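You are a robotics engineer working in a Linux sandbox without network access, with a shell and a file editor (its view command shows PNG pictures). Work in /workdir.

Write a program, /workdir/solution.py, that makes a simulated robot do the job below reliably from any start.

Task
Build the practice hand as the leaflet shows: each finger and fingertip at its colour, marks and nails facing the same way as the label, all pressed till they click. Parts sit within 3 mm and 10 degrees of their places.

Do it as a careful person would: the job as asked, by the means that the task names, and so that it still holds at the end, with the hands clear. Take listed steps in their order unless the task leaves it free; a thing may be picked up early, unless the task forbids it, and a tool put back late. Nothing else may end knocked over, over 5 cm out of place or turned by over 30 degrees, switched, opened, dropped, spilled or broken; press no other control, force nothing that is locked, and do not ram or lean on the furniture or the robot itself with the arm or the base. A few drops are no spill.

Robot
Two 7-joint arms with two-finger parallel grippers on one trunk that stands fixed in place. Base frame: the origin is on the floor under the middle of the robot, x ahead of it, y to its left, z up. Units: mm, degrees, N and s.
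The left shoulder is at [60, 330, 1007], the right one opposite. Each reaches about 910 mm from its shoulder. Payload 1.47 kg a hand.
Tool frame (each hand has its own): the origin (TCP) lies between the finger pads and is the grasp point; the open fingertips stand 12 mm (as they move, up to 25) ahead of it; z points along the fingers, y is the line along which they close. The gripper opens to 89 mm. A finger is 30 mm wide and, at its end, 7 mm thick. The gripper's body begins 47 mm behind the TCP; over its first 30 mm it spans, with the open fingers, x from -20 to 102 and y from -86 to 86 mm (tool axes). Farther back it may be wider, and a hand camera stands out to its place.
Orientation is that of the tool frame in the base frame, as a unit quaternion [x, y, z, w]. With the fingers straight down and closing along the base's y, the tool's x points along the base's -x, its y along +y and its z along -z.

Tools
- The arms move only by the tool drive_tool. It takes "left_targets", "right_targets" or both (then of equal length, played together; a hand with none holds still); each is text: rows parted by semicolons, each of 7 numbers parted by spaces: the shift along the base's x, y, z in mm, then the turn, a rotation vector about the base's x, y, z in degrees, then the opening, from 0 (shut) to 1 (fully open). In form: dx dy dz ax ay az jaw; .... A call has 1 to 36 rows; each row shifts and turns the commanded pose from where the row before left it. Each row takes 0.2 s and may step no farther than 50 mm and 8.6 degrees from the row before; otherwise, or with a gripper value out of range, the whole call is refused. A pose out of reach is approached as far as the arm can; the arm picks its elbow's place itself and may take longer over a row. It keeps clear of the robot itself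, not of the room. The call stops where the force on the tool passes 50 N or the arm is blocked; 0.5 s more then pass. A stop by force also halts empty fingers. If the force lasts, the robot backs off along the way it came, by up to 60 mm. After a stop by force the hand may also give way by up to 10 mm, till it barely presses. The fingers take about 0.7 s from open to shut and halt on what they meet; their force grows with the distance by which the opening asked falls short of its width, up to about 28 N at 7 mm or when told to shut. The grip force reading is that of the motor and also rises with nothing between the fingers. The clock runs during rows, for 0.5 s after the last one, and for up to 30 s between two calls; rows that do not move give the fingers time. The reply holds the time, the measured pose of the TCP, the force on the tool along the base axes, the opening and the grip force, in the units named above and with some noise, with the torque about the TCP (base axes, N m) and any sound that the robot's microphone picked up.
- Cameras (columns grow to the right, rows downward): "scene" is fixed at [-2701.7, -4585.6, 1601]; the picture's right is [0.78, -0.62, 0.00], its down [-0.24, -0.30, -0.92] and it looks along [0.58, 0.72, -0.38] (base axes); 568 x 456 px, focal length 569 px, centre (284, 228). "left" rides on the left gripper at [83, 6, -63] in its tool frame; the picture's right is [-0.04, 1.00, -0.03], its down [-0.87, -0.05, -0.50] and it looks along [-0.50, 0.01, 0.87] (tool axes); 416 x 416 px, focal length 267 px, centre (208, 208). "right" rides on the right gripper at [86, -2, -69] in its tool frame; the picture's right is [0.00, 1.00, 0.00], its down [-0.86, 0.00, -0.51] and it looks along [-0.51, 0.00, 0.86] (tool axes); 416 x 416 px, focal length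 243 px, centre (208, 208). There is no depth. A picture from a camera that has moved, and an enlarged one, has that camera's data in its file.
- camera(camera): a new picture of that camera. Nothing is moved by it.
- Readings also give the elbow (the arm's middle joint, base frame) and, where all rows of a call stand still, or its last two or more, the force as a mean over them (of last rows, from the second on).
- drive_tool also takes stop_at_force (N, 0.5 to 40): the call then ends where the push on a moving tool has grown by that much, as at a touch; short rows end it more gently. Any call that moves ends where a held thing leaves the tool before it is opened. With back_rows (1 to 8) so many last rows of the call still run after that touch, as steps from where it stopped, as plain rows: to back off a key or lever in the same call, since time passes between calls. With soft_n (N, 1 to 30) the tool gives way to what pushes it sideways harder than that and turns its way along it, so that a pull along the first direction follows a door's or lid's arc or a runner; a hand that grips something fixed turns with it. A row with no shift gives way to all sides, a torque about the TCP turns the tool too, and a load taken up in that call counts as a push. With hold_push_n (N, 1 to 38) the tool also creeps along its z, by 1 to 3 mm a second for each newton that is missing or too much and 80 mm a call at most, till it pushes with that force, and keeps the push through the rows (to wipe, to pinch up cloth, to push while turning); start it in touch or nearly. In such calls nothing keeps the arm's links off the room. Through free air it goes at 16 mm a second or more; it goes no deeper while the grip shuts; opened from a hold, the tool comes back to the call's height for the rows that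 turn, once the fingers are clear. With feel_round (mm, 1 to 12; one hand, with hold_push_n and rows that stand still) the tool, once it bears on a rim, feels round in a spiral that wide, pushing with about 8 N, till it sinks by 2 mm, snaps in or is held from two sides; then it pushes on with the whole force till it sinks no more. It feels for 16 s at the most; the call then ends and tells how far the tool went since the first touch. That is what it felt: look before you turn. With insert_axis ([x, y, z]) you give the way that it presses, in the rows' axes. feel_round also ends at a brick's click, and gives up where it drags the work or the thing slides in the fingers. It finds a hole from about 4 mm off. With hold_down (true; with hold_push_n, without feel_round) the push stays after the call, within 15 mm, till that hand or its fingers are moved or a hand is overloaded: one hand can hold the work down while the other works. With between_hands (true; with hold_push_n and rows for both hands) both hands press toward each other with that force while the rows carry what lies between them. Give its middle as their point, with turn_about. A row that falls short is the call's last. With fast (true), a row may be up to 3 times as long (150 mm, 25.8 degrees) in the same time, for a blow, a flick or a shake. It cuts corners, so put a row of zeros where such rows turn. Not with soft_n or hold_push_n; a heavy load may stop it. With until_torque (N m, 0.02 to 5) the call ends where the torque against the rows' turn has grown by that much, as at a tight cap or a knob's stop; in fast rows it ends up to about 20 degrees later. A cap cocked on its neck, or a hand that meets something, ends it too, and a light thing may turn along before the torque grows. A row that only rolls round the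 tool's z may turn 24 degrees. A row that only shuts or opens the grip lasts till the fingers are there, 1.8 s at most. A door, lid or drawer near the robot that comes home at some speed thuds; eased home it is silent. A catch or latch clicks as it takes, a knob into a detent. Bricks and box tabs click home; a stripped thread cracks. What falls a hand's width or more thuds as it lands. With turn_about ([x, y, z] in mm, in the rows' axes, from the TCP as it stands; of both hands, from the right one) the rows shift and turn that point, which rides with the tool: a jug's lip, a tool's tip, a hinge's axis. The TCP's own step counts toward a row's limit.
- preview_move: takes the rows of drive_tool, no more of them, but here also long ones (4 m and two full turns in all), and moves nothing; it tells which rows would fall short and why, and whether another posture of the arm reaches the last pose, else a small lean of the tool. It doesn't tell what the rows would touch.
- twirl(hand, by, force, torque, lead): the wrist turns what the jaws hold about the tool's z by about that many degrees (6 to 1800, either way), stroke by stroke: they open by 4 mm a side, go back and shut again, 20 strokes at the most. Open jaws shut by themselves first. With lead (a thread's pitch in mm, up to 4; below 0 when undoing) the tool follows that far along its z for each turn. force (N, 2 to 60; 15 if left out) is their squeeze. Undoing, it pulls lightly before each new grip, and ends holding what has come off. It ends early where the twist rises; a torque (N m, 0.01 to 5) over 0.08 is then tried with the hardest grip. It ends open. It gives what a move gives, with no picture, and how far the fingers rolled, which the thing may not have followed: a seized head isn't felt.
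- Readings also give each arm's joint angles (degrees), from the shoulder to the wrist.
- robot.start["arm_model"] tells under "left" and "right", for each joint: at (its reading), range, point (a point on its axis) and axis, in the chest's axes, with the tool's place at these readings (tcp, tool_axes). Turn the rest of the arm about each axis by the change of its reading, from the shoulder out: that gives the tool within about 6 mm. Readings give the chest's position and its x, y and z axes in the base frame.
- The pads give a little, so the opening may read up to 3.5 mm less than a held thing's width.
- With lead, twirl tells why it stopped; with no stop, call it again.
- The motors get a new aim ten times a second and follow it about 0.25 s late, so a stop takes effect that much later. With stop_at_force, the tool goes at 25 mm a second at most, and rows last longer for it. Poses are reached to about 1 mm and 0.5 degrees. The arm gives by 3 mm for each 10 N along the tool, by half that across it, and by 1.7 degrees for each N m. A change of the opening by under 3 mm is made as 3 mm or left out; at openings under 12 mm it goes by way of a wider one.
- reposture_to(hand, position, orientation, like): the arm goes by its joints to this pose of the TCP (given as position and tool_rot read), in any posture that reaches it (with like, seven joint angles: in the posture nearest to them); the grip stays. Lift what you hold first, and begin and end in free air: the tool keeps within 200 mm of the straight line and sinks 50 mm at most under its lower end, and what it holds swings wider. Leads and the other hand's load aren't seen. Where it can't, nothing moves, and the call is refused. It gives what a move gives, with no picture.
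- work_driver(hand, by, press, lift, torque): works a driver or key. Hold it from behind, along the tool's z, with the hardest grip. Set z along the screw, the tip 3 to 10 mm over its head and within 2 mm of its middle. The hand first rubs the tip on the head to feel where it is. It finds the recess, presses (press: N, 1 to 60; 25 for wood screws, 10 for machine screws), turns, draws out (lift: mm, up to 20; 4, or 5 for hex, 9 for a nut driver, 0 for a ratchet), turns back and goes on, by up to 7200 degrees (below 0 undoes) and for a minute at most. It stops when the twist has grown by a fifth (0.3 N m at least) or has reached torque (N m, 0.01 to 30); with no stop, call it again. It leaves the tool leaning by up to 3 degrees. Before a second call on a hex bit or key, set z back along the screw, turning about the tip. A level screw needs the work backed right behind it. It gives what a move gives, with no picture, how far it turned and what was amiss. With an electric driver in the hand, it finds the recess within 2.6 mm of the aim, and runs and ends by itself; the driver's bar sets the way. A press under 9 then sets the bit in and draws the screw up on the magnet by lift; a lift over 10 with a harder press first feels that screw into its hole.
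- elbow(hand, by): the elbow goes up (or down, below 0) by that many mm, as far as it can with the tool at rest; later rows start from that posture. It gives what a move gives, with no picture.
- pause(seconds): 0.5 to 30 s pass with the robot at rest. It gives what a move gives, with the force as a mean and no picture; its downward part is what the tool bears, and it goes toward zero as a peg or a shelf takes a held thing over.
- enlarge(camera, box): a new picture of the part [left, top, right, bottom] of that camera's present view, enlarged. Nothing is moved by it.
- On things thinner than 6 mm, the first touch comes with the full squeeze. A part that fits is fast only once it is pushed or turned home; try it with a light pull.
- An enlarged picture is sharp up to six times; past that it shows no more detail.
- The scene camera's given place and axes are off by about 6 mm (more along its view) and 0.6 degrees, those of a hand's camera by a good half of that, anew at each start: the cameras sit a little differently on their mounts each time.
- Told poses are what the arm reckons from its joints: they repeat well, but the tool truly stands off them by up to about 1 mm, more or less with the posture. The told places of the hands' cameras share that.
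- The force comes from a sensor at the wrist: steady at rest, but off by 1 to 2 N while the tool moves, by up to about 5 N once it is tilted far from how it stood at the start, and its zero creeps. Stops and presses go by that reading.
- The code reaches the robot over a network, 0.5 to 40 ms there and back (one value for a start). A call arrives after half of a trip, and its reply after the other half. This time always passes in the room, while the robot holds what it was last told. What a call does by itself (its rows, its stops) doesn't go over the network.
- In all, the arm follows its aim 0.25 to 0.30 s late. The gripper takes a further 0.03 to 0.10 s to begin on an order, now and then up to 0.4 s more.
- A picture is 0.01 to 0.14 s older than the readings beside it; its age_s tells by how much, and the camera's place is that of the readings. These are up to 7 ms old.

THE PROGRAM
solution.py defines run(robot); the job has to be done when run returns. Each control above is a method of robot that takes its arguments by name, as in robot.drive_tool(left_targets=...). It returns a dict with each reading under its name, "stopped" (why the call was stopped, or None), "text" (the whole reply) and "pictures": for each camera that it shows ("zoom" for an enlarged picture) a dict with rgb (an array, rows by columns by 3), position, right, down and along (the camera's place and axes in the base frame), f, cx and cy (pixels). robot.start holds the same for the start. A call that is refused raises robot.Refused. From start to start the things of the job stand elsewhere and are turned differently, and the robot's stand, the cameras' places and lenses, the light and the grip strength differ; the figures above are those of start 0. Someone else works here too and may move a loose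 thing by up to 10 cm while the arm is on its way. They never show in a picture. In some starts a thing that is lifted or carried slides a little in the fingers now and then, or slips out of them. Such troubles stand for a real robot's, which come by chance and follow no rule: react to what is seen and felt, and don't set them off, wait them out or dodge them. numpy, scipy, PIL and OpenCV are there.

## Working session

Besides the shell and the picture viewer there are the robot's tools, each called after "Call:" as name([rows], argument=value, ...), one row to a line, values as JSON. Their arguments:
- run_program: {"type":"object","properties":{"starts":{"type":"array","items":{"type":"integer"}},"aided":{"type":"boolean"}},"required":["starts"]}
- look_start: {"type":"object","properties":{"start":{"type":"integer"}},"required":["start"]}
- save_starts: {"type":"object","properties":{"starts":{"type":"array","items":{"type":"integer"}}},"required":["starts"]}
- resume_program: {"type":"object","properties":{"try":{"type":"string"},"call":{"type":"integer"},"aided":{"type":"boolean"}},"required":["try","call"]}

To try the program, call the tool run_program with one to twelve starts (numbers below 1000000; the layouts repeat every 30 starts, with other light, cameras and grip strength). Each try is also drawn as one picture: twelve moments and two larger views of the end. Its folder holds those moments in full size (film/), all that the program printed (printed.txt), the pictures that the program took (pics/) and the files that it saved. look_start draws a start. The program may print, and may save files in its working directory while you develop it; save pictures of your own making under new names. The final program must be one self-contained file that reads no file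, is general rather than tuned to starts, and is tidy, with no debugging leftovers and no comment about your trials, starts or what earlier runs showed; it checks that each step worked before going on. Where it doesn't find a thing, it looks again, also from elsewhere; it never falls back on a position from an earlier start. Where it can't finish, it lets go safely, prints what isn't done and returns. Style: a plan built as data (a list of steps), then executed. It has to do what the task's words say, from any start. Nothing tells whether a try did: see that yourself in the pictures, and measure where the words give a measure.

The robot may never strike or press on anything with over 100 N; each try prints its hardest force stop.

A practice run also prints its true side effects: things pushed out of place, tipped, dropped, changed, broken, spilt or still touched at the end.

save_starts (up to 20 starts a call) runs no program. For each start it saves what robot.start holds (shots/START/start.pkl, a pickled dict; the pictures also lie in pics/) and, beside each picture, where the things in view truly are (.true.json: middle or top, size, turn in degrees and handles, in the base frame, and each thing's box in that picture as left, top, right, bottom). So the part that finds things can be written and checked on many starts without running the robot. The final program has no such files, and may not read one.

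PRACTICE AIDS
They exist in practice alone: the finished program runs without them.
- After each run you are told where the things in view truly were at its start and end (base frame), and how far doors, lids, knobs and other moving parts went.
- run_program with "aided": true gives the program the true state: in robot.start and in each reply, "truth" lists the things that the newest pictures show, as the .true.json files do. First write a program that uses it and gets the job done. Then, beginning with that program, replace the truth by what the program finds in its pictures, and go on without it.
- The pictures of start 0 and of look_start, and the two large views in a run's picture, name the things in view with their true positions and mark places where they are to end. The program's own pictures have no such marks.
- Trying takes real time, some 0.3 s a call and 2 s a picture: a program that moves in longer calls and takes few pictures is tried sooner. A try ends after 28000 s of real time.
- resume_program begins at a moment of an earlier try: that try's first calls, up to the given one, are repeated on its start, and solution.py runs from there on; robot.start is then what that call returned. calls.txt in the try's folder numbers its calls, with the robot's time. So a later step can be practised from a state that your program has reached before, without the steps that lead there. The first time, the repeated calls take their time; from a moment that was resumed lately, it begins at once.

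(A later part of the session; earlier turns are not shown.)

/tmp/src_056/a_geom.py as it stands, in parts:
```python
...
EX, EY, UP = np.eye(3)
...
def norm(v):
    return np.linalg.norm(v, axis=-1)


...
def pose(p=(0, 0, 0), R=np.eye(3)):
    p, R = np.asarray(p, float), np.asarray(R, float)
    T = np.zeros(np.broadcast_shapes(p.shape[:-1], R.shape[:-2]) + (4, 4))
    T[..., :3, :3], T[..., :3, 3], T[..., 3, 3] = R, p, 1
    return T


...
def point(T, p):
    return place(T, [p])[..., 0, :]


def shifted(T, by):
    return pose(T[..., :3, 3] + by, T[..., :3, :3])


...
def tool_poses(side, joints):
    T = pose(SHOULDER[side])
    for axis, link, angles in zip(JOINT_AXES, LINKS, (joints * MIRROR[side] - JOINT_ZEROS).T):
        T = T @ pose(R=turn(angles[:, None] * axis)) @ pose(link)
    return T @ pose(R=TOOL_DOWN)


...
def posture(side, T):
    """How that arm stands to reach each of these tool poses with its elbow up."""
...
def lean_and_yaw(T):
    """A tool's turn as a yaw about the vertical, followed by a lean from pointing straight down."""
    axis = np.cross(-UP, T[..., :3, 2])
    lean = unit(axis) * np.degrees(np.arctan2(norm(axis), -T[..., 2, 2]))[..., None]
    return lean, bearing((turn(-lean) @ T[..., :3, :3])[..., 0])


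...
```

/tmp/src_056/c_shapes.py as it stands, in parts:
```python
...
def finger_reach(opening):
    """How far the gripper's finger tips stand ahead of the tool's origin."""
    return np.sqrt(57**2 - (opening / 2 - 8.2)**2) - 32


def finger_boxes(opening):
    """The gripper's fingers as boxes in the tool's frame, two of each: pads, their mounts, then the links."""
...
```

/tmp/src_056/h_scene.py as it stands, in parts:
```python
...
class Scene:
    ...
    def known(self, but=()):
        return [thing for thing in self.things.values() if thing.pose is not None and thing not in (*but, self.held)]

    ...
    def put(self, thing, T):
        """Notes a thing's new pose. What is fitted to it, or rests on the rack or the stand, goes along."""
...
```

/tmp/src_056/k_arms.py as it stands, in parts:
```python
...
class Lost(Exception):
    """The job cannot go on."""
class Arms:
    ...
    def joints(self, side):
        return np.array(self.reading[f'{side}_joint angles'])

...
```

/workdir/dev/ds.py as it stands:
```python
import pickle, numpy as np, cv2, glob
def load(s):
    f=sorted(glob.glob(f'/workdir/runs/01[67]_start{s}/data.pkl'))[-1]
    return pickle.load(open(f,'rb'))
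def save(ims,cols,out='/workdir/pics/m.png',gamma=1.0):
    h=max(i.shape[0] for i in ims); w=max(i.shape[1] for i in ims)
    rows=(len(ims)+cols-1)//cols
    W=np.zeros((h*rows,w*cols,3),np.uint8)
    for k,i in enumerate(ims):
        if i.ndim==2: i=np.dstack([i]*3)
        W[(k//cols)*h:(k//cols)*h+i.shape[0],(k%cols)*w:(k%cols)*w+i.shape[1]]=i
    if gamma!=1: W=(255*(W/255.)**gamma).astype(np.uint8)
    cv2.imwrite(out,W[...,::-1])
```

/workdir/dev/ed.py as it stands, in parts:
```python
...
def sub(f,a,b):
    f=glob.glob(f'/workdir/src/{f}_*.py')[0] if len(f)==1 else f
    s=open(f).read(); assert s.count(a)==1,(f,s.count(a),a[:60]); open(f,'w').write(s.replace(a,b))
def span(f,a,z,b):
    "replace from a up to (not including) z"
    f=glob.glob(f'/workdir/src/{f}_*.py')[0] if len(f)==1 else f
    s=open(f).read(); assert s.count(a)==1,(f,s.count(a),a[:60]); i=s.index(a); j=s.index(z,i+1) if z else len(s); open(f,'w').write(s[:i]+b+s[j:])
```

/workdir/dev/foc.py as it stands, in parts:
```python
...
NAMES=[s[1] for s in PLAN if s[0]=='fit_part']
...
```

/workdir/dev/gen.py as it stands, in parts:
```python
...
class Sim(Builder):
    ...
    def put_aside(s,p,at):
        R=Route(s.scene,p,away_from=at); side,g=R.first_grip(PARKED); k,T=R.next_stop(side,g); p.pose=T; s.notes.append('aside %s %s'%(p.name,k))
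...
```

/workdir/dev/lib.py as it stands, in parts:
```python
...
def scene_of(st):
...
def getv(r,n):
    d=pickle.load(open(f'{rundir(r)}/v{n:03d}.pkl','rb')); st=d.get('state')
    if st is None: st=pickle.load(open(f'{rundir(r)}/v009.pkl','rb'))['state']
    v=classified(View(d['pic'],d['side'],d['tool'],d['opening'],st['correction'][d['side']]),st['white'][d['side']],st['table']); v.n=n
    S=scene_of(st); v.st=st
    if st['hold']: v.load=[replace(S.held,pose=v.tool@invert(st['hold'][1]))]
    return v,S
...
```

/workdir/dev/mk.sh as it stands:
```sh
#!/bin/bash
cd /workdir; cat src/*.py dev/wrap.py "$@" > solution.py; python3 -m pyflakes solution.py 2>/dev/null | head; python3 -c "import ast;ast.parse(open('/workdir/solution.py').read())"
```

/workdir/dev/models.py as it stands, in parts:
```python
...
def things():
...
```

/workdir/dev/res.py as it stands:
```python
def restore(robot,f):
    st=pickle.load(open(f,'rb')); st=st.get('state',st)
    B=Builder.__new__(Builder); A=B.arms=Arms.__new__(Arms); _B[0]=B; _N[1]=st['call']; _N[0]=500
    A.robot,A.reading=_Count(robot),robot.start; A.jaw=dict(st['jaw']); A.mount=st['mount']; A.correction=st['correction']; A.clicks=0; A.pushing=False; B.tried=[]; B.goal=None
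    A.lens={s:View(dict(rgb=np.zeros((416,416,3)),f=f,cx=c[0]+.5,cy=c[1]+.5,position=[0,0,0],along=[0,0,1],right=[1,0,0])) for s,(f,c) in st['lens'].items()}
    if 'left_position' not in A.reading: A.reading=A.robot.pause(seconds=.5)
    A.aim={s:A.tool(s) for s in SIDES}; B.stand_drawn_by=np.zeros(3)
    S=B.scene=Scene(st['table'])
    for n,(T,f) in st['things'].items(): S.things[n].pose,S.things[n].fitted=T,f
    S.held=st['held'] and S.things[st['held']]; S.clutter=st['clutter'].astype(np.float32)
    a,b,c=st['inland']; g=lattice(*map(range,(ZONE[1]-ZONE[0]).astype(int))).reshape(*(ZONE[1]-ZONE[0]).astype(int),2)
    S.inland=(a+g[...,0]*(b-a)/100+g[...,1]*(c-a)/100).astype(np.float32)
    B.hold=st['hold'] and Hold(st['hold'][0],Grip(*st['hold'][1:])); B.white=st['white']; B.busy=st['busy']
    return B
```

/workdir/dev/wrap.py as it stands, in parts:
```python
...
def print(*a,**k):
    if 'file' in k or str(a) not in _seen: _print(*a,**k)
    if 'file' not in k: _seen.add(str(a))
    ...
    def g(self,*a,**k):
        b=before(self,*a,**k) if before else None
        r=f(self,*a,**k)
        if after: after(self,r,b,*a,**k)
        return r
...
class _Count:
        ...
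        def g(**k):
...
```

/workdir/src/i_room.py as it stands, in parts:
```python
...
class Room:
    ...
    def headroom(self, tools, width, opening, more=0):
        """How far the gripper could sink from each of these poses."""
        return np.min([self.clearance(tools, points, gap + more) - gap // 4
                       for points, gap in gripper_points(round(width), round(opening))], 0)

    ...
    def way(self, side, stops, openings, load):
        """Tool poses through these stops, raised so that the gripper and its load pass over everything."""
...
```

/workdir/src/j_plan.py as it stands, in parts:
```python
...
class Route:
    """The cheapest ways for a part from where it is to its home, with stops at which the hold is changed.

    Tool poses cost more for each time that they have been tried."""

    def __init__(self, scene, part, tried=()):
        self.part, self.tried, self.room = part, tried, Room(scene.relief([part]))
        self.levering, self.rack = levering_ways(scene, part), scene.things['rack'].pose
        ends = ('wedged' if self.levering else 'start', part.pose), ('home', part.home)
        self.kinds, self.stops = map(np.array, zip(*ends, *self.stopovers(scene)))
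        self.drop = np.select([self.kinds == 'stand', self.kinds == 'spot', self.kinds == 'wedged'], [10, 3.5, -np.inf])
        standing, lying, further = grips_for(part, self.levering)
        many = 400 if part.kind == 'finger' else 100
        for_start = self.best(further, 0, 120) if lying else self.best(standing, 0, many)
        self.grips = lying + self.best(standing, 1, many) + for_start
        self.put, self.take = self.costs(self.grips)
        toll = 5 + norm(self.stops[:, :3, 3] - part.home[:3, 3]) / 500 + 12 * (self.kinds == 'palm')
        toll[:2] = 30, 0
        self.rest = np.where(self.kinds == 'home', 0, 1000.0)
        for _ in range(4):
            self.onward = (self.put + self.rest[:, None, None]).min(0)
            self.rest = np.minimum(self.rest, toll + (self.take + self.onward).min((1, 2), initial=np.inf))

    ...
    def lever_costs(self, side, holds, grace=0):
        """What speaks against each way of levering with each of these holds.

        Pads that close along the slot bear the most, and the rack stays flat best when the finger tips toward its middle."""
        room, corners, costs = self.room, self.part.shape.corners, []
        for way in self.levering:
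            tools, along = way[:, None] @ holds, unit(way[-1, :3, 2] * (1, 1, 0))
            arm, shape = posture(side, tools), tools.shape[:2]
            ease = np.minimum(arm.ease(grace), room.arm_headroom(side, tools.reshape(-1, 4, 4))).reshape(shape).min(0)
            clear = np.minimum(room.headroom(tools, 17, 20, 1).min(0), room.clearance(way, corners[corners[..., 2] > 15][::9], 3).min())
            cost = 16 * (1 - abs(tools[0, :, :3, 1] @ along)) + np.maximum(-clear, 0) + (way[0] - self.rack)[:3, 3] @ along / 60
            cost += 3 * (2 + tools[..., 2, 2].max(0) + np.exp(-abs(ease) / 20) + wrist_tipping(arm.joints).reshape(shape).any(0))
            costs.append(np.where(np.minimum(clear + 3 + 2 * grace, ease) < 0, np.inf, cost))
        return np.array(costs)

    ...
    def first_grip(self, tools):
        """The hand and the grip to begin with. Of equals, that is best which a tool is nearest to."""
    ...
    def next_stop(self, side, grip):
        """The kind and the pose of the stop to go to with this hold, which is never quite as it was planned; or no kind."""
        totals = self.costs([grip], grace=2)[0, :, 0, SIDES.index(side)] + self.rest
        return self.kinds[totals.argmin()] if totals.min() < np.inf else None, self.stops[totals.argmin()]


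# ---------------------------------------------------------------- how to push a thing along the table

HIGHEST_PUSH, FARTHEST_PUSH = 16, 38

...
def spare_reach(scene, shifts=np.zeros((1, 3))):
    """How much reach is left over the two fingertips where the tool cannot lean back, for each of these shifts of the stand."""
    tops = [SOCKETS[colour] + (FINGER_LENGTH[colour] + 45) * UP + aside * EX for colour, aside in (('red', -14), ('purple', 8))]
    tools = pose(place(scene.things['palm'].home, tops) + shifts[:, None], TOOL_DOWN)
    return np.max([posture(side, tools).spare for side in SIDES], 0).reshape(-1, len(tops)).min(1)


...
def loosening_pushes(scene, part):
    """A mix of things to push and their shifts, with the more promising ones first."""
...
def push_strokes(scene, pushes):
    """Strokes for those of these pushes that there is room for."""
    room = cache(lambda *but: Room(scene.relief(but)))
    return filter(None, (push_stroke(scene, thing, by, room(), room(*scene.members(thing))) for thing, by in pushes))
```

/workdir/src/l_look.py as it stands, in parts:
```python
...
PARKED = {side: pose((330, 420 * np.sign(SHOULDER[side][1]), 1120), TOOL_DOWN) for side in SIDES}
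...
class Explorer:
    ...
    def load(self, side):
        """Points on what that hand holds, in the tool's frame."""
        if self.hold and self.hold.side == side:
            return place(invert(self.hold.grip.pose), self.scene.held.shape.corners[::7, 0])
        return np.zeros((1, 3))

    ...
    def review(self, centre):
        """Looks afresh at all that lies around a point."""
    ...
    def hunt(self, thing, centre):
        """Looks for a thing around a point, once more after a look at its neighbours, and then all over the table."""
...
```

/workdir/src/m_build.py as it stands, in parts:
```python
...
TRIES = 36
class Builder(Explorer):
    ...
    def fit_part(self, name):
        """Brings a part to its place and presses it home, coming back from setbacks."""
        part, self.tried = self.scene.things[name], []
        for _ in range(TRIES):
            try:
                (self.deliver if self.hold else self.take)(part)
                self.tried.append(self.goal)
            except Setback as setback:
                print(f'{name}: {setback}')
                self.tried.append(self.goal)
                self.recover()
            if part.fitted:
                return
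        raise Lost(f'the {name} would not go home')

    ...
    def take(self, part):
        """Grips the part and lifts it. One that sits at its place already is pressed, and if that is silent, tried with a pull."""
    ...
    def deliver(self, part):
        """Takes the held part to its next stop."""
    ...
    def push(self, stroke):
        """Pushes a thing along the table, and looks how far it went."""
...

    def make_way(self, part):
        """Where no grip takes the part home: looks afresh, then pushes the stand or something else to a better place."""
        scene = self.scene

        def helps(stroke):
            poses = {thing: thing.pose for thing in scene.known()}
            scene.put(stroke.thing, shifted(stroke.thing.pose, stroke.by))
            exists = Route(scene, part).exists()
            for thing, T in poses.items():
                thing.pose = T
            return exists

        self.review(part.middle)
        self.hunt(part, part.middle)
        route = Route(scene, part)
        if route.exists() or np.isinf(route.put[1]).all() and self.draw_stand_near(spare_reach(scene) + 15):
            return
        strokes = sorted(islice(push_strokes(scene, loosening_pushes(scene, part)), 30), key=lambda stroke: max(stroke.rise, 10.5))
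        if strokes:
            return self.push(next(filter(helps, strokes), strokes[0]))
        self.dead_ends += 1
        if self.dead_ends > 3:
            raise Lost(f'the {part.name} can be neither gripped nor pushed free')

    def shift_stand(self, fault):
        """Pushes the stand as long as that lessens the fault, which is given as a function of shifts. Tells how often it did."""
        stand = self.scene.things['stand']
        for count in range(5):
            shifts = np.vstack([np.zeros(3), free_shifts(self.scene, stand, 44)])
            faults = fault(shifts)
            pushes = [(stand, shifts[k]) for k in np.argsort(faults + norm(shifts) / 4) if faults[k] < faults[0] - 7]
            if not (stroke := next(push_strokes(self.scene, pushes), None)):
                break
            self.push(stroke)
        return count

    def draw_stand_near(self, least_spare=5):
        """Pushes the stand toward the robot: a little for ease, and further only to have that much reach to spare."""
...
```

```bash
cd /workdir && export OMP_NUM_THREADS=1 && grep -B3 -A3 "STOP 22" runs/056_start142/log.txt | cut -c1-220; cat > /tmp/t_p.py <<'E'
exec(open('/workdir/dev/lib.py').read())
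for j in ([30,23,-3,126,8,11,70],[31,25,-4,122,7,14,71]):
    T=tool_poses('right',np.array([j],float))[0]; print(T)
v,S=getv('058_start172',132); print(S.table,S.things['stand'].pose, finger_reach(0), finger_boxes(0))
for t in v.st and pickle.load(open('/workdir/runs/058_start172/v132.pkl','rb'))['truth'].values(): 
    if norm((np.array(t['centre'])-S.things['stand'].middle)[:2])<160 and 'finger' not in t['name']: print(t['name'],t['centre'],t.get('size'))
E
python3 /tmp/t_p.py; grep -n "^57[0-3]" runs/058_start172/calls.txt | cut -c1-400
```

```text
   95 c37   see v14 rack 0.48  d[-0.1 -0.4  0.2] r[ 0.  0. -0.] err[0 1 1]
  132 c39   jaw 0 -> 0.0 F [0.1 0.  0.1]
  142 c41   feel None {'beyond': 0} off [-0.   0.  -0.5] F [0.3 0.1 0.5]
  148 c43    STOP 22 stopped in row 8 (left hand): the force on the tool changed by as much as was asked; the commanded pose now lies on the row's line, as far along as th
  154 c45  HUNT stand [642.2 -12.8 793.1]
  156 c47   jaw 89 -> 88.8 F [0.2 0.  0. ]
  168 c53   see v17 stand 0.64  d[-14.5   4.8  -0.8] r[ 0.  -0.  -3.4] 
[[  0.63  -0.71   0.3  562.88]
 [ -0.77  -0.61   0.16 -80.27]
 [  0.07  -0.34  -0.94 796.68]
 [  0.     0.     0.     1.  ]]
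[[  0.63  -0.72   0.29 574.54]
 [ -0.77  -0.62   0.15 -72.48]
 [  0.07  -0.32  -0.94 797.15]
 [  0.     0.     0.     1.  ]]
768.0132959047464 [[ -0.85  -0.53   0.   638.5 ]
 [  0.53  -0.85  -0.   -22.45]
 [  0.    -0.     1.   767.75]
 [  0.     0.     0.     1.  ]] 24.407091752722017 [[[-14.8    0.5  -13.59]
  [ 14.8    8.    24.41]]

 [[-14.8   -8.   -13.59]
  [ 14.8   -0.5   24.41]]

 [[ -8.     7.5  -35.59]
  [  8.    14.2   14.41]]

 [[ -8.   -14.2  -35.59]
  [  8.    -7.5   14.41]]

 [[-10.     3.5  -35.59]
  [ 10.    17.5   -6.59]]

 [[-10.   -17.5  -35.59]
  [ 10.    -3.5   -6.59]]

 [[-10.     4.5  -50.  ]
  [ 10.    30.5  -19.59]]

 [[-10.   -30.5  -50.  ]
  [ 10.    -4.5  -19.59]]

 [[-10.    14.   -60.  ]
  [ 10.    54.   -31.59]]

 [[-10.   -54.   -60.  ]
  [ 10.   -14.   -31.59]]]
practice hand stand [636.0, -24.0, 792.0] [124.0, 124.0, 46.0]
plastic palm [649.0, -33.0, 849.0] [126.0, 38.0, 112.0]
plastic thumb [693.0, -60.0, 876.0] [18.0, 18.0, 55.0]
570:570 1345.5 s drive_tool
571:571 1348.5 s drive_tool
572:572 1351.4 s drive_tool
573:573 1353.3 s drive_tool
```

```bash
cd /workdir && cat src/h_scene.py && grep -n "\.lying" src/*.py | cut -c1-160 && cat dev/ed.py dev/foc.sh
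```

```text
# ---------------------------------------------------------------- what is where

FOUND, CONFIRMED, FAINT = 0.4, 0.3, 0.17
CLUTTER_STEP, CLUTTER_TALL, CLUTTER_TOP = 5, 200, 280
BRUSH_LENGTH = 142


def cells(points):
    """Row and column of each point in the zone's maps of square millimetres."""
    at = np.clip(points[..., :2] - ZONE[0] + 0.5, 0, ZONE[1] - ZONE[0] - 1).astype(int)
    return at[..., 0], at[..., 1]


def disc(radius):
    steps = np.arange(-int(radius), int(radius) + 1)
    return np.uint8(steps[:, None]**2 + steps**2 <= radius**2)


def heights_of(triangles, floor):
    """A map of the zone with the height of whatever is uppermost."""
    heights, tops = np.full((ZONE[1] - ZONE[0]).astype(int), floor, np.float32), triangles[..., 2].max(1)
    corners = np.rint(16 * (triangles[..., :2] - ZONE[0])[..., ::-1]).astype(np.int32, order='C')
    for k in np.argsort(tops):
        cv2.fillConvexPoly(heights, corners[k], max(float(tops[k]), floor), shift=4)
    return heights


class Scene:
    """The table, the known things on it, and the height of all else that stands there."""

    def __init__(self, table):
        self.table, self.things = table, kit()
        self.grid = zone_grid(CLUTTER_STEP, 0)
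        self.clutter = np.full(self.grid.shape[:2], CLUTTER_TOP, np.float32)
        self.bare = np.zeros(self.grid.shape[:2])
        self.litter, self.brushes = np.zeros((2, *(ZONE[1] - ZONE[0]).astype(int)), np.float32)
        self.inland = self.held = None

    def known(self, but=()):
        return [thing for thing in self.things.values() if thing.pose is not None and thing not in (*but, self.held)]

    def whole(self, thing):
        """This thing and all that it is fitted to, as one."""
        if not thing.fitted:
            return thing
        stand = self.things['stand']
        return replace(stand, shape=Shape([(material, place(invert(stand.pose) @ part.pose, triangles))
                                           for part in self.members(stand) for material, triangles in part.shape.patches]))

    def members(self, thing):
        return [other for other in self.things.values() if other.fitted] if thing.kind == 'stand' else [thing]

    def put(self, thing, T):
        """Notes a thing's new pose. What is fitted to it, or rests on the rack or the stand, goes along."""
        if thing.name in ('rack', 'stand') and thing.pose is not None and max(apart(thing.pose, T)) > 5:
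            for part in self.known():
                if part.round and thing.spans(part.middle):
                    part.pose = T @ invert(thing.pose) @ part.pose
        self.things[thing.name].pose = T
        for part in self.members(thing)[1:]:
            part.pose = part.home

    def ground(self, points):
        """The height of the table, a board or the stand's foot under these points."""
        height = np.full(points.shape[:-1], self.table)
        for thing in self.known():
            if thing.flat:
                height[thing.spans(points)] = self.table + (BOARD_THICKNESS if thing.kind == 'board' else FOOT_HEIGHT)
        return height

    def built_up(self):
        """Where in the clutter map something wide and tall stands."""
        return np.uint8(cv2.morphologyEx(self.clutter, cv2.MORPH_OPEN, disc(7)) > CLUTTER_TALL)

    def at_hand(self, points, near=None):
        """Whether these points lie over the open part of the table that the arms reach, and near that point if one is given."""
        built_up = self.built_up()[tuple(k // CLUTTER_STEP for k in cells(points))] > 0
        close = near is None or norm((points - near)[..., :2]) < 135
        return ~built_up & close & (self.inland[cells(points)] > -25) & (reach_to(points) < 840)

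    def gap(self, thing, poses):
        points = place(poses, thing.hull)
        return (points[..., 2] - (self.table if thing.flat else self.ground(points))).min(-1)

    def depths(self, view, things):
        layers = [render(view, thing.shape, thing.pose)[1] + 5 * (thing.kind == 'board')
                  for thing in things if view.glimpses(thing.middle, thing.shape.radius)]
        return np.min(layers + [np.full(view.size[::-1], NOTHING)], 0)

    def cover(self, view, but):
        """For each pixel, how deep the nearest of the gripper's fingers and the other things lies."""
        hand = render(view, boxes_shape(finger_boxes(view.opening)), view.tool)[1]
        others = self.known(but) + ([] if self.held in but else view.load)
        return np.minimum(cv2.erode(hand, disc(view.f / 160)), self.depths(view, others))

    def covers(self, thing, views):
        """The same for all that may hide this thing in each of the views, glare included."""
        return [self.cover(view, self.members(thing)) * (cv2.erode(view.share[..., MATERIALS.index('glare')], disc(1)) < 128)
                for view in views]

    def settle(self, thing, T, views, covers, leeway=None, frame=np.eye(3), trust=0, rivals=()):
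        """The best pose near T, and its score. The more T is trusted, the better a farther or turned pose has to be."""
        # One view of its wrist doesn't tell how the palm is tilted.
        level = thing.flat or thing.kind == 'palm' and len(views) == 1
        leeway = leeway or ((12, 12, 1, 0.1, 0.1, 10) if level else (8, 8, 2, 15, 15, 20))
        wide = 3 + thing.shape.radius / 18
        narrow = (wide / 3, 1.2, 0.7)
        fits = [fit(thing.shape, T, views, covers, leeway, frame, reaches)
                for reaches in (narrow, (wide, wide, wide / 2, *narrow))]
        if thing.round or not trust:
            turned = fits[1][0] @ spun(range(30, 360, 30) if thing.round else [180])
            rivals = sorted([*turned, *rivals], key=lambda T: -agreement(thing, T, views, covers))
            fits += [fit(thing.shape, rival, views, covers, leeway, frame, (wide / 2, *narrow))
                     for rival in rivals[:1 if len(views) > 1 else 6]]
        scores = np.array([(agreement(thing, T, views, covers) + support) / 2 for T, support in fits])
        best = np.argmax(scores - trust * np.minimum(np.arange(len(fits)), 2))
        return fits[best][0], scores[best]

    def search(self, thing, views, near=None):
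        """A thing's likeliest pose and its score: at rest, anywhere or near a point, or askew where it was perched."""
        solids = [other for other in self.known(self.members(thing)) if not other.flat]
        covers = self.covers(thing, views)
        free = [cover * (self.depths(view, solids) >= NOTHING) for view, cover in zip(views, covers)]
        perched = thing.pose is not None and self.gap(thing, thing.pose) > 4

        def worth(poses):
            total, most = evidence(thing.shape, poses, views, free)
            middles, gap = point(poses, thing.shape.middle), abs(self.gap(thing, poses))
            if perched:
                gap = np.minimum(gap, norm(middles - thing.middle) / 3)
            return total / (most + 1.5 * thing.shape.radius**2) - 0.3 * np.log1p((gap / 15)**2) - ~self.at_hand(middles, near)

        poses, found = guesses(thing, views, free, self, near), [(None, -1)]
        if perched:
            askew = pose(RANDOM.normal(0, 4, (900, 3)), turn(RANDOM.normal(0, 25, (900, 3))))
            poses = np.concatenate([poses, thing.pose @ askew])
        poses = climb(thing, poses, worth) if len(poses) else poses
        while len(poses) and len(found) < 5 and (len(found) == 1 or worth(poses[:1])[0] > 0.1):
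            middles = point(poses, thing.shape.middle)
            showing = [k for k, view in enumerate(views) if view.glimpses(middles[0], thing.shape.radius)]
            found.append(self.settle(thing, poses[0], [views[k] for k in showing], [covers[k] for k in showing]))
            poses = poses[norm(place(poses, thing.hull) - place(poses[0], thing.hull)).mean(1) > 0.3 * thing.shape.radius]
        return max(found, key=lambda pair: pair[1])

    def sweep(self, thing):
        """Clears the maps of litter and low clutter where this thing lies."""
        here = cv2.dilate(heights_of(place(thing.pose, thing.shape.corners), 0), disc(12)) > 0
        self.litter[here] = self.clutter[here[::CLUTTER_STEP, ::CLUTTER_STEP] & (self.clutter < CLUTTER_TALL)] = 0

    def accept(self, thing, T, score, least):
        if score > least:
            self.put(thing, T)
            self.sweep(replace(thing, pose=T))
        return score > least

    def find(self, thing, views, near=None):
        """Notes where these views show the thing, and tells whether they do."""
        return self.accept(thing, *self.search(thing, views, near), CONFIRMED if thing.flat else FOUND)

    def confirm(self, thing, views, least=CONFIRMED):
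        """Refines the thing's pose, and tells whether it is still about where it was."""
        return self.accept(thing, *self.settle(thing, thing.pose, views, self.covers(thing, views), trust=0.015), least)

    def locate(self, thing, views, near):
        """Tells whether these views show the thing: plainly where it was, or near that point, or else faintly where it was."""
        if thing.pose is None:
            return self.find(thing, views, near)
        least = CONFIRMED if thing.kind in ('stand', 'palm') else FAINT
        return self.confirm(thing, views, FOUND) or self.find(thing, views, near) or self.confirm(thing, views, least)

    def refine(self, base, views):
        """Refines the pose of a base that has not moved: first as a part of the whole, and then by itself."""
        whole = self.whole(base)
        self.put(whole, fit(whole.shape, self.things[whole.name].pose, views, self.covers(whole, views), (3, 3, 1, 0.3, 0.3, 3),
                            reaches=(2.5, 1.5, 0.9, 0.6))[0])
        if not base.flat:
            base.pose = fit(base.shape, base.pose, views[:1], self.covers(base, views[:1]), (0.6, 0.6, 0.4, 0.5, 0.5, 1.5),
                            reaches=(1.5, 0.9, 0.6), slip=1e-4)[0]

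    def take_in(self, views):
        """Finds the table's edge, the big things and the clutter in the first, wide views."""
        for view in views:
            self.carve(view)
        self.find_table_edge()
        for name in 'rack', 'stand':
            self.find(self.things[name], views)
        if self.find(self.things['palm'], views):
            self.find(self.things['palm board'], views, self.things['palm'].middle)
        for view in views:
            self.carve(view)
        self.find_litter(views)

    def find_litter(self, views):
        """Notes small things that lie where most views don't show the table, and takes them to be as high as they are wide."""
        points, votes = zone_grid(1, self.table + 5), 0
        for view in views:
            plain = view.share[..., [MATERIALS.index('table'), MATERIALS.index('glare')]].max(-1)
            votes += sample(np.float32(1 - plain / 90) * (self.cover(view, ()) >= NOTHING), view.project(points))
        litter = cv2.morphologyEx(np.uint8((votes > 1.3) & (self.inland > 10)), cv2.MORPH_OPEN, disc(1.5))
        litter = cv2.morphologyEx(litter, cv2.MORPH_CLOSE, disc(9))
        self.litter = np.minimum(2.5 * cv2.distanceTransform(litter, cv2.DIST_L2, 3), 40)
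        for thing in self.known():
            self.sweep(thing)

    def trace_brushes(self):
        """Takes long, thin litter for the handle of a brush. Its metal neck looks like the table, and may be at either end."""
        for rim in cv2.findContours(np.uint8(self.litter > 0), cv2.RETR_EXTERNAL, cv2.CHAIN_APPROX_NONE)[0]:
            width, length = sorted(cv2.minAreaRect(rim)[1])
            if width < 18 and 50 < length < BRUSH_LENGTH:
                along, middle = cv2.fitLine(rim, cv2.DIST_L2, 0, 0.01, 0.01).reshape(2, 2)
                ends = np.rint(middle + np.outer((-1, 1), along) * (BRUSH_LENGTH - length / 2)).astype(int)
                cv2.line(self.brushes, *ends.tolist(), color=7, thickness=5)

    def note_litter(self, centre):
        self.litter[norm(zone_grid(1, centre[2]) - centre) < 15] = 30

    def carve(self, view):
        """Clears the clutter map wherever the view looks through to the table or to a known thing."""
        pixels = lattice(*map(range, view.size)).reshape(*view.size, 2).swapaxes(0, 1)
        depth = (view.on_level(pixels, self.table) - view.eye) @ view.camera[:3, 2]
        hand = self.cover(view, self.known()) < NOTHING
        bare = cv2.blur(view.share[..., MATERIALS.index('table')], window(view, self.table, 7).shape) > 150
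        plain = bare & ~hand
        for thing in self.known():
            face, near = render(view, thing.shape, thing.pose)
            front = (face >= 0) & (near < depth)
            plain[front], bare[front], depth[front] = True, False, near[front]
        plain = cv2.morphologyEx(plain.astype(np.uint8), cv2.MORPH_CLOSE, window(view, self.table, 7))
        # Fine print is speckled too, but only in narrow patches.
        plain &= cv2.dilate(cv2.erode(plain, window(view, self.table, 32)), window(view, self.table, 70))
        depth = np.where((plain > 0) & ~hand, depth, 0).astype(np.float32)
        for height in range(0, CLUTTER_TOP, 8):
            points = self.grid + (self.table + height) * UP
            ahead = (points - view.eye) @ view.camera[:3, 2]
            clear = (ahead > 20) & (sample(depth, view.project(points)) > ahead - 8)
            self.clutter[clear] = np.minimum(self.clutter[clear], height)
        self.bare += sample(np.where(bare, 1, plain - 1.0).astype(np.float32) * ~hand, view.project(self.grid + self.table * UP))

    def find_table_edge(self):
        """Notes, for each place in the zone, how far it lies behind the table's front edge."""
        votes, best = np.sign(self.bare).ravel(), []
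        for direction in heading(np.arange(-40.0, 41)):
            along = self.grid.reshape(-1, 3) @ direction
            order = np.argsort(-along)
            behind = np.cumsum(np.where(votes > 0, 1, 0.4 * votes)[order])
            best.append((behind.max(), along[order][behind.argmax()], direction))
        _, edge, direction = max(best, key=lambda entry: entry[0])
        self.inland = (zone_grid(1, 0) @ direction - edge).astype(np.float32)
        self.clutter[self.grid @ direction < edge + 12] = 0

    def relief(self, but=()):
        """A map of the height of everything on the table, but for those things."""
        things = self.known(but)
        triangles = [place(thing.pose, thing.shape.corners) for thing in things]
        triangles += [place(thing.pose, PALM_POST.corners) for thing in things if thing.name == 'palm board']
        heights = heights_of(np.concatenate(triangles), self.table)
        clutter = cv2.morphologyEx(cv2.medianBlur(self.clutter, 3), cv2.MORPH_CLOSE, disc(2.5))
        # The leaflet leans back from the table's edge, and overhangs what is seen behind it.
        tall = (cv2.dilate(self.built_up(), disc(14)) > 0) & (clutter > 60)
        clutter[tall] = np.clip(20 + 1.8 * self.inland[cells(self.grid[tall])], 60, CLUTTER_TOP)
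        clutter = cv2.resize(clutter, heights.shape[::-1], interpolation=cv2.INTER_NEAREST)
        return np.maximum(heights, self.table + np.max([clutter, self.litter, self.brushes], 0), dtype=np.float32)
src/j_plan.py:222:    room = Room(scene.relief([other for other in scene.known() if other.lying] + scene.members(thing)))
src/j_plan.py:252:                  < (250 if thing.kind == 'stand' else thing.lying * (thing.shape.radius + part.shape.radius))]
src/m_build.py:71:        self.hold.slack = 8 if part.lying else 1
import glob
def sub(f,a,b):
    f=glob.glob(f'/workdir/src/{f}_*.py')[0] if len(f)==1 else f
    s=open(f).read(); assert s.count(a)==1,(f,s.count(a),a[:60]); open(f,'w').write(s.replace(a,b))
def span(f,a,z,b):
    "replace from a up to (not including) z"
    f=glob.glob(f'/workdir/src/{f}_*.py')[0] if len(f)==1 else f
    s=open(f).read(); assert s.count(a)==1,(f,s.count(a),a[:60]); i=s.index(a); j=s.index(z,i+1) if z else len(s); open(f,'w').write(s[:i]+b+s[j:])
#!/bin/bash
# kinds, count
export OMP_NUM_THREADS=1; cd /workdir
python3 dev/foc.py $1 "range(0,$2,2)" > /tmp/foc_a.txt 2>&1 & python3 dev/foc.py $1 "range(1,$2,2)" > /tmp/foc_b.txt 2>&1; wait
cat /tmp/foc_a.txt /tmp/foc_b.txt > /tmp/foc.txt
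echo "n $(wc -l < /tmp/foc.txt) withpush $(grep -c '\[' /tmp/foc.txt) pushes $(grep ' ok ' /tmp/foc.txt | grep -o '\[' | wc -l)"; grep -v ' ok ' /tmp/foc.txt | cut -c1-190
```

```bash
cd /workdir && export OMP_NUM_THREADS=1 && cp -r src /tmp/src_058 && cat > /tmp/e.py <<'E'
exec(open('/workdir/dev/ed.py').read())
sub('j',"""            cost = 16 * (1 - abs(tools[0, :, :3, 1] @ along)) + np.maximum(-clear, 0) + (way[0] - self.rack)[:3, 3] @ along / 60
""","""            outward = max((way[0] - self.rack)[:3, 3] @ along, 0)
            cost = 16 * (1 - abs(tools[0, :, :3, 1] @ along)) + np.maximum(-clear, 0) + outward / 3
""")
sub('j',"""    Tool poses cost more for each time that they have been tried.\"\"\"
""","""    A part that is not yet due only goes out of the way. Tool poses cost more for each time that they have been tried.\"\"\"
""")
sub('j',"""        self.rest = np.where(self.kinds == 'home', 0, 1000.0)
""","""        aside = np.isin(self.kinds, ('spot', 'rack')) & (norm(self.stops[:, :3, 3] - scene.due.middle) > 90)
        self.rest = np.where(self.kinds == 'home' if part is scene.due else aside, 0, 1000.0)
""")
sub('h',"self.inland = self.held = None","self.inland = self.held = self.due = None")
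sub('m',"""        part, self.tried = self.scene.things[name], []
        for _ in range(TRIES):
            try:
                (self.deliver if self.hold else self.take)(part)
""","""        part = self.scene.due = self.scene.things[name]
        self.tried = []
        for _ in range(TRIES):
            try:
                if self.hold:
                    self.deliver(self.scene.held)
                else:
                    self.take(part)
""")
span('m',"    def make_way(self, part):","    def shift_stand",'''    def make_way(self, part):
        """Where no grip takes the part home: looks afresh, then pushes something to a better place or picks up a neighbour."""
        scene = self.scene
        self.review(part.middle)
        self.hunt(part, part.middle)
        route = Route(scene, part)
        if route.exists() or part is not scene.due or np.isinf(route.put[1]).all() and self.draw_stand_near(spare_reach(scene) + 15):
            return
        strokes = sorted(islice(push_strokes(scene, loosening_pushes(scene, part)), 30), key=lambda stroke: max(stroke.rise, 10.5))
        for stroke in strokes:
            if opens_route(scene, {stroke.thing: shifted(stroke.thing.pose, stroke.by)}):
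                return self.push(stroke)
        if neighbour := hindering_neighbour(scene):
            return self.take(neighbour)
        if strokes:
            return self.push(strokes[0])
        self.dead_ends += 1
        if self.dead_ends > 3:
            raise Lost(f'the {part.name} can be neither gripped nor pushed free')

''')
sub('j',"""

# ---------------------------------------------------------------- how to push""",'''

def opens_route(scene, changes):
    """Whether the part that is due could be taken home if these things had these poses, or none."""
    poses = {thing: thing.pose for thing in scene.known()}
    for thing, T in changes.items():
        scene.put(thing, T)
    exists = Route(scene, scene.due).exists()
    for thing, T in poses.items():
        thing.pose = T
    return exists


def hindering_neighbour(scene):
    """A small part that is in the way of the one that is due, and can be taken elsewhere; or None."""
    gaps = {thing: norm(thing.middle - scene.due.middle) - thing.shape.radius - scene.due.shape.radius
            for thing in scene.known([scene.due]) if thing.round and not thing.fitted and thing.base.pose is not None}
    near = sorted((thing for thing in gaps if gaps[thing] < 25), key=gaps.get)
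    for count, thing in enumerate(near, 1):
        if opens_route(scene, dict.fromkeys(near[:count])) and Route(scene, thing).exists():
            return thing


# ---------------------------------------------------------------- how to push''')
E
python3 /tmp/e.py; cat dev/foc.py; cat > /tmp/t_208.py <<'E'
exec(open('/workdir/dev/lib.py').read())
v,S=getv('058_start208',89)
S.due=p=S.things['pink finger']
t=time.time(); n=hindering_neighbour(S); print(n and n.name,time.time()-t)
R=Route(S,n); side,g=R.first_grip(PARKED); print(side,g.pose,R.next_stop(side,g))
for run in ['058_start208','058_start178','056_start118','056_start148']:
    st=pickle.load(open(f'/workdir/runs/{run}/s_teal_finger.pkl','rb')); S=scene_of(st); S.due=part=S.things['teal finger']
    R=Route(S,part);side,g=R.first_grip(PARKED); c=R.lever_costs(side,g.pose[None]); way=R.levering[c.argmin()]; T=way@g.pose
    print(side,c.T,'rho',np.degrees(np.arccos(abs(T[0,:3,1]@R.rack[:3,0]))),'cover',6/g.cost,'lean',norm(lean_and_yaw(T)[0]),'clear',R.room.headroom(T,17,20,1),point(g.pose,25*UP),'j6',posture(side,T).joints[:,5],(R.take[0]+R.onward).min(),way[-1,:3,2])
E
python3 /tmp/t_208.py
```

```text
exec(open('/workdir/dev/gen.py').read().split("if __name__")[0])
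NAMES=[s[1] for s in PLAN if s[0]=='fit_part']
def focus(kind,seed):
    S,rng=layout(seed,0,far=25); B=Sim(S,rng); t0=time.time(); B.draw_stand_near(); B.notes=[]
    k=0 if kind in('palm','pdrop') else rng.integers(1,11) if kind=='drop' else rng.choice([2,3,4,6,6,7]) if kind=='crowd' else rng.choice([1,2,4,4,5])
    for n in NAMES[:k]: p=S.things[n]; p.pose,p.fitted=p.home,True
    p=S.things[NAMES[k]]
    if kind=='palm': c=S.things['palm board'].middle; scatter(S,p,rng,lambda: c+heading(rng.uniform(0,360))*rng.uniform(0,110))
    if kind in('drop','pdrop'): scatter(S,p,rng,lambda: S.things['stand'].middle+rng.normal(0,60 if k else 80,3))
    if kind=='wedge': p.pose=S.things['rack'].pose@spun(rng.choice([90,-90]),dict(zip(('yellow','purple','pink','red','teal'),RACK_HOLES))[p.name.split()[0]])
    first=pickle.dumps((S,B.stand_drawn_by,p.name)); res='ok'
    for n in range(9):
        if Route(S,p).exists(): break
        if n==8 or B.notes[-2:]==['-','-']: res='FAIL'; break
        m=len(B.notes)
        with suppress(Lost): B.make_way(p)
        if len(B.notes)==m: B.notes.append('-')
    if res=='ok' and any('stand' in s for s in B.notes):
        for n in NAMES[k:]:
            q=S.things[n]
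            if n[:3] in('red','pur') and np.isinf(Route(S,q).put[1]).all():
                with suppress(Lost): B.make_way(q)
                if np.isinf(Route(S,q).put[1]).all(): res='FAIL reach'
            q.pose,q.fitted=q.home,True
        B.put_stand_back()
        if norm(B.stand_drawn_by)>46: res='FAIL drawn'
    if res!='ok': open(f'/tmp/fail_{kind}{seed}.pkl','wb').write(first)
    print(kind+str(seed),res,p.name,'%.0fs'%(time.time()-t0),';'.join(B.notes).replace('push ',''),flush=True)
for kind in sys.argv[1].split(','):
    for seed in eval(sys.argv[2]):
        try: focus(kind,seed)
        except LookupError: pass
pink tip 1.1415753364562988
right [[ 0.26 -0.97  0.   -2.07]
 [-0.97 -0.26  0.    7.73]
 [ 0.    0.   -1.   26.5 ]
 [ 0.    0.    0.    1.  ]] (np.str_('spot'), array([[   0.5 ,   -0.87,    0.  ,  630.  ],
       [   0.87,    0.5 ,    0.  , -415.  ],
       [   0.  ,    0.  ,    1.  ,  765.15],
       [   0.  ,    0.  ,    0.  ,    1.  ]]))
right [[8.83  inf]] rho 42.78618123720481 cover 20.91115743288291 lean [32.03 25.57 22.92 25.28 31.56 39.94 49.35] clear [35.54 34.1  31.96 28.57 22.95 12.98  2.49] [ 7.27  7.27 42.85] j6 [29.32 23.21 24.09 31.45 41.5  52.28 63.  ] 19.70351840288175 [0.12 0.92 0.38]
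right [[9.1 inf]] rho 44.98653906257786 cover 20.91115743288291 lean [31.95 25.19 22.13 24.25 30.48 38.87 48.32] clear [35.45 34.15 32.1  28.8  22.78 12.81  2.33] [ 7.27  7.27 42.85] j6 [30.71 24.67 25.25 32.19 41.99 52.63 63.28] 19.922769640803068 [0.12 0.92 0.38]
right [[8.85  inf]] rho 43.31577356435427 cover 20.91115743288291 lean [32.05 25.58 22.86 25.15 31.38 39.71 49.09] clear [35.25 33.99 31.86 28.5  22.85 12.89  2.42] [ 7.27  7.27 42.85] j6 [29.35 23.27 24.11 31.4  41.4  52.14 62.82] 19.643663040565176 [0.12 0.92 0.38]
right [[ 9. inf]] rho 44.49696993400524 cover 20.91115743288291 lean [32.23 25.5  22.47 24.58 30.77 39.15 48.59] clear [35.29 34.57 32.09 28.77 22.9  12.89  2.38] [ 7.27  7.27 42.85] j6 [30.48 24.28 24.76 31.74 41.61 52.31 63.01] 19.794541026492162 [0.12 0.92 0.37]
```

```bash
cd /workdir && cat dev/gen.py | head -70; sed -i 's/A.clicks=0; A.pushing=False; B.tried=\[\]; B.goal=None/A.clicks=A.knocks=0; A.pushing=False; B.tried=[]; B.goal=None; B.dead_ends=0/; s/^    a,b,c=st\[.inland.\]; g=lattice/    S.litter=cv2.imdecode(st["litter"],0).astype(np.float32)\n&/' dev/wrap.py; cat > dev/rs.sh <<'E'
#!/bin/bash
# rs.sh run "first part" "more parts"...
r=$1; shift; f="/workdir/runs/$r/s_${1// /_}.pkl"; l=""; for p in "$@"; do l="$l'$p',"; done
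cat > /tmp/x_res.py <<F


def run(robot):
    B=restore(robot,'$f')
    try:
        for p in [$l]: B.fit_part(p)
    except Exception: print(traceback.format_exc()[-900:])
    B.review(B.scene.things['rack'].middle)
F
/workdir/dev/mk.sh /tmp/x_res.py
E
chmod +x dev/rs.sh; dev/rs.sh 058_start208 "teal finger"
```

```text
exec(open('/workdir/dev/lib.py').read())
BASE={}
for f in sorted(glob.glob('/workdir/runs/0[3-9]*/s_palm.pkl')):
    n=int(f.split('/')[-2][:3])
    if n>=36:
        st=pickle.load(open(f,'rb'))
        if 'litter' in st and all(T is not None for T,_ in st['things'].values()): BASE[int(f.split('start')[1].split('/')[0])%30]=st
KEYS=sorted(BASE)
def scatter(S,p,rng,where):
    p.pose=None; room=Room(S.relief([] if p.round else [S.things['palm board']])); skin=p.shape.corners[:,0]
    for _ in range(3000):
        R=p.rests[rng.integers(24)] if p.round else p.rests[rng.integers(1,3)]
        T=spun(rng.uniform(0,360),where())@pose(-R@p.shape.middle,R); T=shifted(T,-S.gap(p,T)*UP); m=point(T,p.shape.middle)
        if room.clearance(T,skin,1)>-.6 and S.inland[cells(m)]>(25 if p.round else 50) and abs(m[2]-S.ground(m[None])[0])<(11 if p.round else 27): p.pose=T; return
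    raise LookupError
def layout(seed,wedge=.05,far=30):
    rng=np.random.default_rng(seed); st=BASE[KEYS[rng.integers(len(KEYS))]]; S=scene_of(st); th=S.things
    d=np.array([min(rng.uniform(-25,far),700-th['rack'].pose[0,3]),rng.uniform(-60,60),0])//5*5
    S.clutter=ndimage.shift(S.clutter,d[:2]/5,order=0,mode='nearest'); S.litter=ndimage.shift(S.litter,d[:2],order=0)
    S.inland=S.inland-(S.inland[100,0]-S.inland[0,0])*d[0]/100-(S.inland[0,100]-S.inland[0,0])*d[1]/100
    for t in th.values(): t.pose=None if t.round else shifted(t.pose,d)
    th['stand'].pose=th['stand'].pose@spun(rng.uniform(0,360))
    o=BASE[KEYS[rng.integers(len(KEYS))]]['things']; b=th['palm board'].pose; p=th['palm']; old=p.pose
    rel=shifted(o['palm'][0],b[:3,3]-o['palm board'][0][:3,3]); room=Room(S.relief([p,th['palm board']]))
    if room.clearance(rel,p.shape.corners[:,0],3)>-2 and S.inland[cells(point(rel,p.shape.middle))]>45: p.pose=rel
    holes=dict(zip(('yellow','purple','pink','red','teal'),RACK_HOLES)); rack=th['rack'].pose; loose=[]
    for c,q in (('teal',1),('purple',1),('yellow',.3),('pink',.3),('red',.05)):
        if rng.random()<q: th[c+' finger'].pose=rack@spun(180*rng.integers(2)+90*(rng.random()<wedge),holes[c])
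        else: loose.append(th[c+' finger'])
    for p in loose: scatter(S,p,rng,lambda: point(rack,(rng.normal(0,80),rng.normal(40,55),0)))
    for c in COLOURS: scatter(S,th[c+' tip'],rng,lambda: point(rack,(rng.normal(0,80),rng.normal(-40,25),0)))
    return S,rng
class Sim(Builder):
    def __init__(s,S,rng): s.scene,s.rng,s.dead_ends,s.tried,s.notes,s.hold=S,rng,-99,[],[],None
    stand_drawn_by=property(lambda s: s.scene.things['stand'].pushed_by)
    def review(s,*a): pass
    def hunt(s,*a): pass
    def push(s,k):
        t=k.thing; before=t.middle; T=shifted(t.pose,k.by); S=s.scene
        if not t.flat:
            room=Room(S.relief([t]+[o for o in S.known() if o.lying]))
            for _ in range(20):
                r=np.cross(point(k.start,25*UP)-before,unit(k.by))[2]*(t.kind=='palm'); w=r/(38**2+r**2)
                c=point(T,t.shape.middle); U=spun(s.rng.normal(0,12)+np.degrees(w*norm(k.by)),c+s.rng.normal(0,3,3)-k.by*w*r)@shifted(T,-c); U=shifted(U,-S.gap(t,U)*UP)
                if room.clearance(U,t.shape.corners[:,0],1)>-1: T=U; break
        S.put(t,T); s.notes.append('push %s %s'%(t.name,k.by[:2].round().astype(int))); t.pushed_by+=t.middle-before
    def put_aside(s,p,at):
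        R=Route(s.scene,p,away_from=at); side,g=R.first_grip(PARKED); k,T=R.next_stop(side,g); p.pose=T; s.notes.append('aside %s %s'%(p.name,k))
def trial(seed,drop=.08,wedge=.05):
    S,rng=layout(seed,wedge); B=Sim(S,rng); t0=time.time(); B.draw_stand_near()
    for step in PLAN:
        if step[0]!='fit_part': continue
        p=S.things[step[1]]
        if rng.random()<drop: scatter(S,p,rng,lambda: S.things['stand'].middle+rng.normal(0,60,3)); B.notes.append('DROP '+p.name)
        for n in range(9):
            if Route(S,p).exists(): break
            if n==0: first=pickle.dumps((S,B.stand_drawn_by,p.name)); B.notes.append('<%s>'%p.name)
            if n==8 or B.notes[-2:]==['-','-']:
                open(f'/tmp/fail_{seed}.pkl','wb').write(first); print(seed,'FAIL','WEDGED'*bool(levering_ways(S,p)),'%.0fs'%(time.time()-t0),B.notes,flush=True); return
            k=len(B.notes); B.make_way(p)
            if len(B.notes)==k: B.notes.append('-')
        p.pose,p.fitted=p.home,True
    B.put_stand_back()
    print(seed,'ok' if norm(B.stand_drawn_by)<46 else 'FAIL drawn','%.0fs'%(time.time()-t0),B.notes,flush=True)
if __name__=='__main__':
    for seed in eval(sys.argv[1]): trial(seed)
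```

Call:
resume_program(try="058_start208", call=93, aided=true)

```text
start 208: the program crashed; ended at 263 s after 0 calls; force stops 0; side effects: none; picture: runs/059_start208/film.png
truly, at the start (base frame, mm): practice hand stand middle [666.0, -2.0, 790.0], turned -43.0 degrees; plastic palm middle [719.0, 117.0, 829.0], turned -14.0 degrees; plastic thumb middle [597.0, -231.0, 775.0], turned 143.0 degrees; plastic index finger middle [803.0, -142.0, 781.0], turned 48.0 degrees; plastic long finger middle [726.0, -353.0, 814.0], turned -8.0 degrees; plastic ring finger middle [746.0, -205.0, 811.0], turned -98.0 degrees; plastic little finger middle [710.0, -249.0, 781.0], turned -29.0 degrees; red fingertip middle [694.0, -300.0, 781.0], turned -119.0 degrees; yellow fingertip middle [637.0, -196.0, 781.0], turned 157.0 degrees; teal fingertip middle [641.0, -116.0, 781.0], turned 104.0 degrees; purple fingertip middle [663.0, -322.0, 781.0], turned 18.0 degrees; pink fingertip middle [670.0, -231.0, 781.0], turned -151.0 degrees
truly, at the end (base frame, mm): practice hand stand middle [655.0, -38.0, 790.0], turned -38.0 degrees; plastic palm middle [642.0, -29.0, 847.0], turned -38.0 degrees; plastic thumb middle [597.0, -231.0, 775.0], turned 143.0 degrees; plastic index finger middle [803.0, -142.0, 781.0], turned 48.0 degrees; plastic little finger middle [710.0, -249.0, 781.0], turned -29.0 degrees; red fingertip middle [694.0, -300.0, 781.0], turned -119.0 degrees; yellow fingertip middle [637.0, -196.0, 781.0], turned 157.0 degrees; teal fingertip middle [641.0, -116.0, 781.0], turned 104.0 degrees; purple fingertip middle [663.0, -322.0, 781.0], turned 18.0 degrees; pink fingertip middle [670.0, -231.0, 781.0], turned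 -151.0 degrees; gel brush middle [863.0, -84.0, 771.0], turned -101.0 degrees; pink parts board middle [700.0, -249.0, 776.0], turned -98.0 degrees; grey parts board middle [744.0, 179.0, 776.0], turned -96.0 degrees; gel brush middle [891.0, -123.0, 771.0], turned -96.0 degrees; practice nail middle [884.0, 131.0, 778.0], turned -83.0 degrees; gel brush middle [924.0, -128.0, 771.0], turned -98.0 degrees
truly, parts that move: acetone pump slides from 0 (shut) to 8 (open) mm: -0 at the start, -0 to -0 on the way, -0 at the end
Traceback (most recent call last):
  File "solution.py", line 2447, in run
    B=restore(robot,'/workdir/runs/058_start208/s_teal_finger.pkl')
      ^^^^^^^
NameError: name 'restore' is not defined. Did you mean: 'resource'?
```

```bash
cd /workdir && sed -i 's/A.clicks=0; A.pushing=False; B.tried=\[\]; B.goal=None/A.clicks=A.knocks=0; A.pushing=False; B.tried=[]; B.goal=None; B.dead_ends=0/; s/^    a,b,c=st\[.inland.\]; g=lattice/    S.litter=cv2.imdecode(st["litter"],0).astype(np.float32)\n&/' dev/res.py; sed -i 's#mk.sh /tmp#mk.sh /workdir/dev/res.py /tmp#' dev/rs.sh; dev/rs.sh 058_start208 "teal finger"
python3 - <<'E'
exec(open('/workdir/dev/ed.py').read())
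span('/workdir/dev/gen.py',"    def put_aside(s,p,at):","def trial","""    def take(s,p):
        R=Route(s.scene,p); side,g=R.first_grip(PARKED); k,T=R.next_stop(side,g); p.pose=T; s.notes.append('aside %s %s'%(p.name,k))
""")
sub('/workdir/dev/gen.py',"p=S.things[step[1]]","p=S.due=S.things[step[1]]")
sub('/workdir/dev/foc.py',"    p=S.things[NAMES[k]]","    p=S.due=S.things[NAMES[k]]")
sub('/workdir/dev/foc.py',"q=S.things[n]","q=S.due=S.things[n]")
E
```

```text
(no output)
```

Call:
resume_program(try="058_start208", call=93, aided=true)

```text
start 208: the program ran to its end; ended at 423 s after 67 calls; force stops 0; side effects: none; picture: runs/060_start208/film.png
truly, at the start (base frame, mm): practice hand stand middle [666.0, -2.0, 790.0], turned -43.0 degrees; plastic palm middle [719.0, 117.0, 829.0], turned -14.0 degrees; plastic thumb middle [597.0, -231.0, 775.0], turned 143.0 degrees; plastic index finger middle [803.0, -142.0, 781.0], turned 48.0 degrees; plastic long finger middle [726.0, -353.0, 814.0], turned -8.0 degrees; plastic ring finger middle [746.0, -205.0, 811.0], turned -98.0 degrees; plastic little finger middle [710.0, -249.0, 781.0], turned -29.0 degrees; red fingertip middle [694.0, -300.0, 781.0], turned -119.0 degrees; yellow fingertip middle [637.0, -196.0, 781.0], turned 157.0 degrees; teal fingertip middle [641.0, -116.0, 781.0], turned 104.0 degrees; purple fingertip middle [663.0, -322.0, 781.0], turned 18.0 degrees; pink fingertip middle [670.0, -231.0, 781.0], turned -151.0 degrees
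truly, at the end (base frame, mm): practice hand stand middle [655.0, -38.0, 790.0], turned -38.0 degrees; plastic palm middle [642.0, -29.0, 847.0], turned -38.0 degrees; plastic thumb middle [597.0, -231.0, 775.0], turned 143.0 degrees; plastic index finger middle [805.0, -140.0, 781.0], turned 51.0 degrees; plastic ring finger middle [748.0, -203.0, 811.0], turned -97.0 degrees; plastic little finger middle [706.0, -245.0, 782.0], turned 149.0 degrees; red fingertip middle [697.0, -299.0, 781.0], turned -118.0 degrees; yellow fingertip middle [639.0, -196.0, 781.0], turned 158.0 degrees; teal fingertip middle [641.0, -116.0, 781.0], turned 104.0 degrees; purple fingertip middle [666.0, -322.0, 781.0], turned 18.0 degrees; pink fingertip middle [673.0, -231.0, 781.0], turned -150.0 degrees; pink parts board middle [702.0, -248.0, 776.0], turned -97.0 degrees; gel brush middle [863.0, -84.0, 771.0], turned -101.0 degrees; gel brush middle [891.0, -123.0, 771.0], turned -96.0 degrees; gel brush middle [924.0, -128.0, 771.0], turned -98.0 degrees; cotton pad middle [872.0, -336.0, 771.0], its own corners [[845.0, -304.0, 770.0], [840.0, -353.0, 770.0], [899.0, -368.0, 770.0], [904.0, -318.0, 770.0]], 100% lying open
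truly, parts that move: acetone pump slides from 0 (shut) to 8 (open) mm: -0 at the start, -0 to -0 on the way, -0 at the end
```

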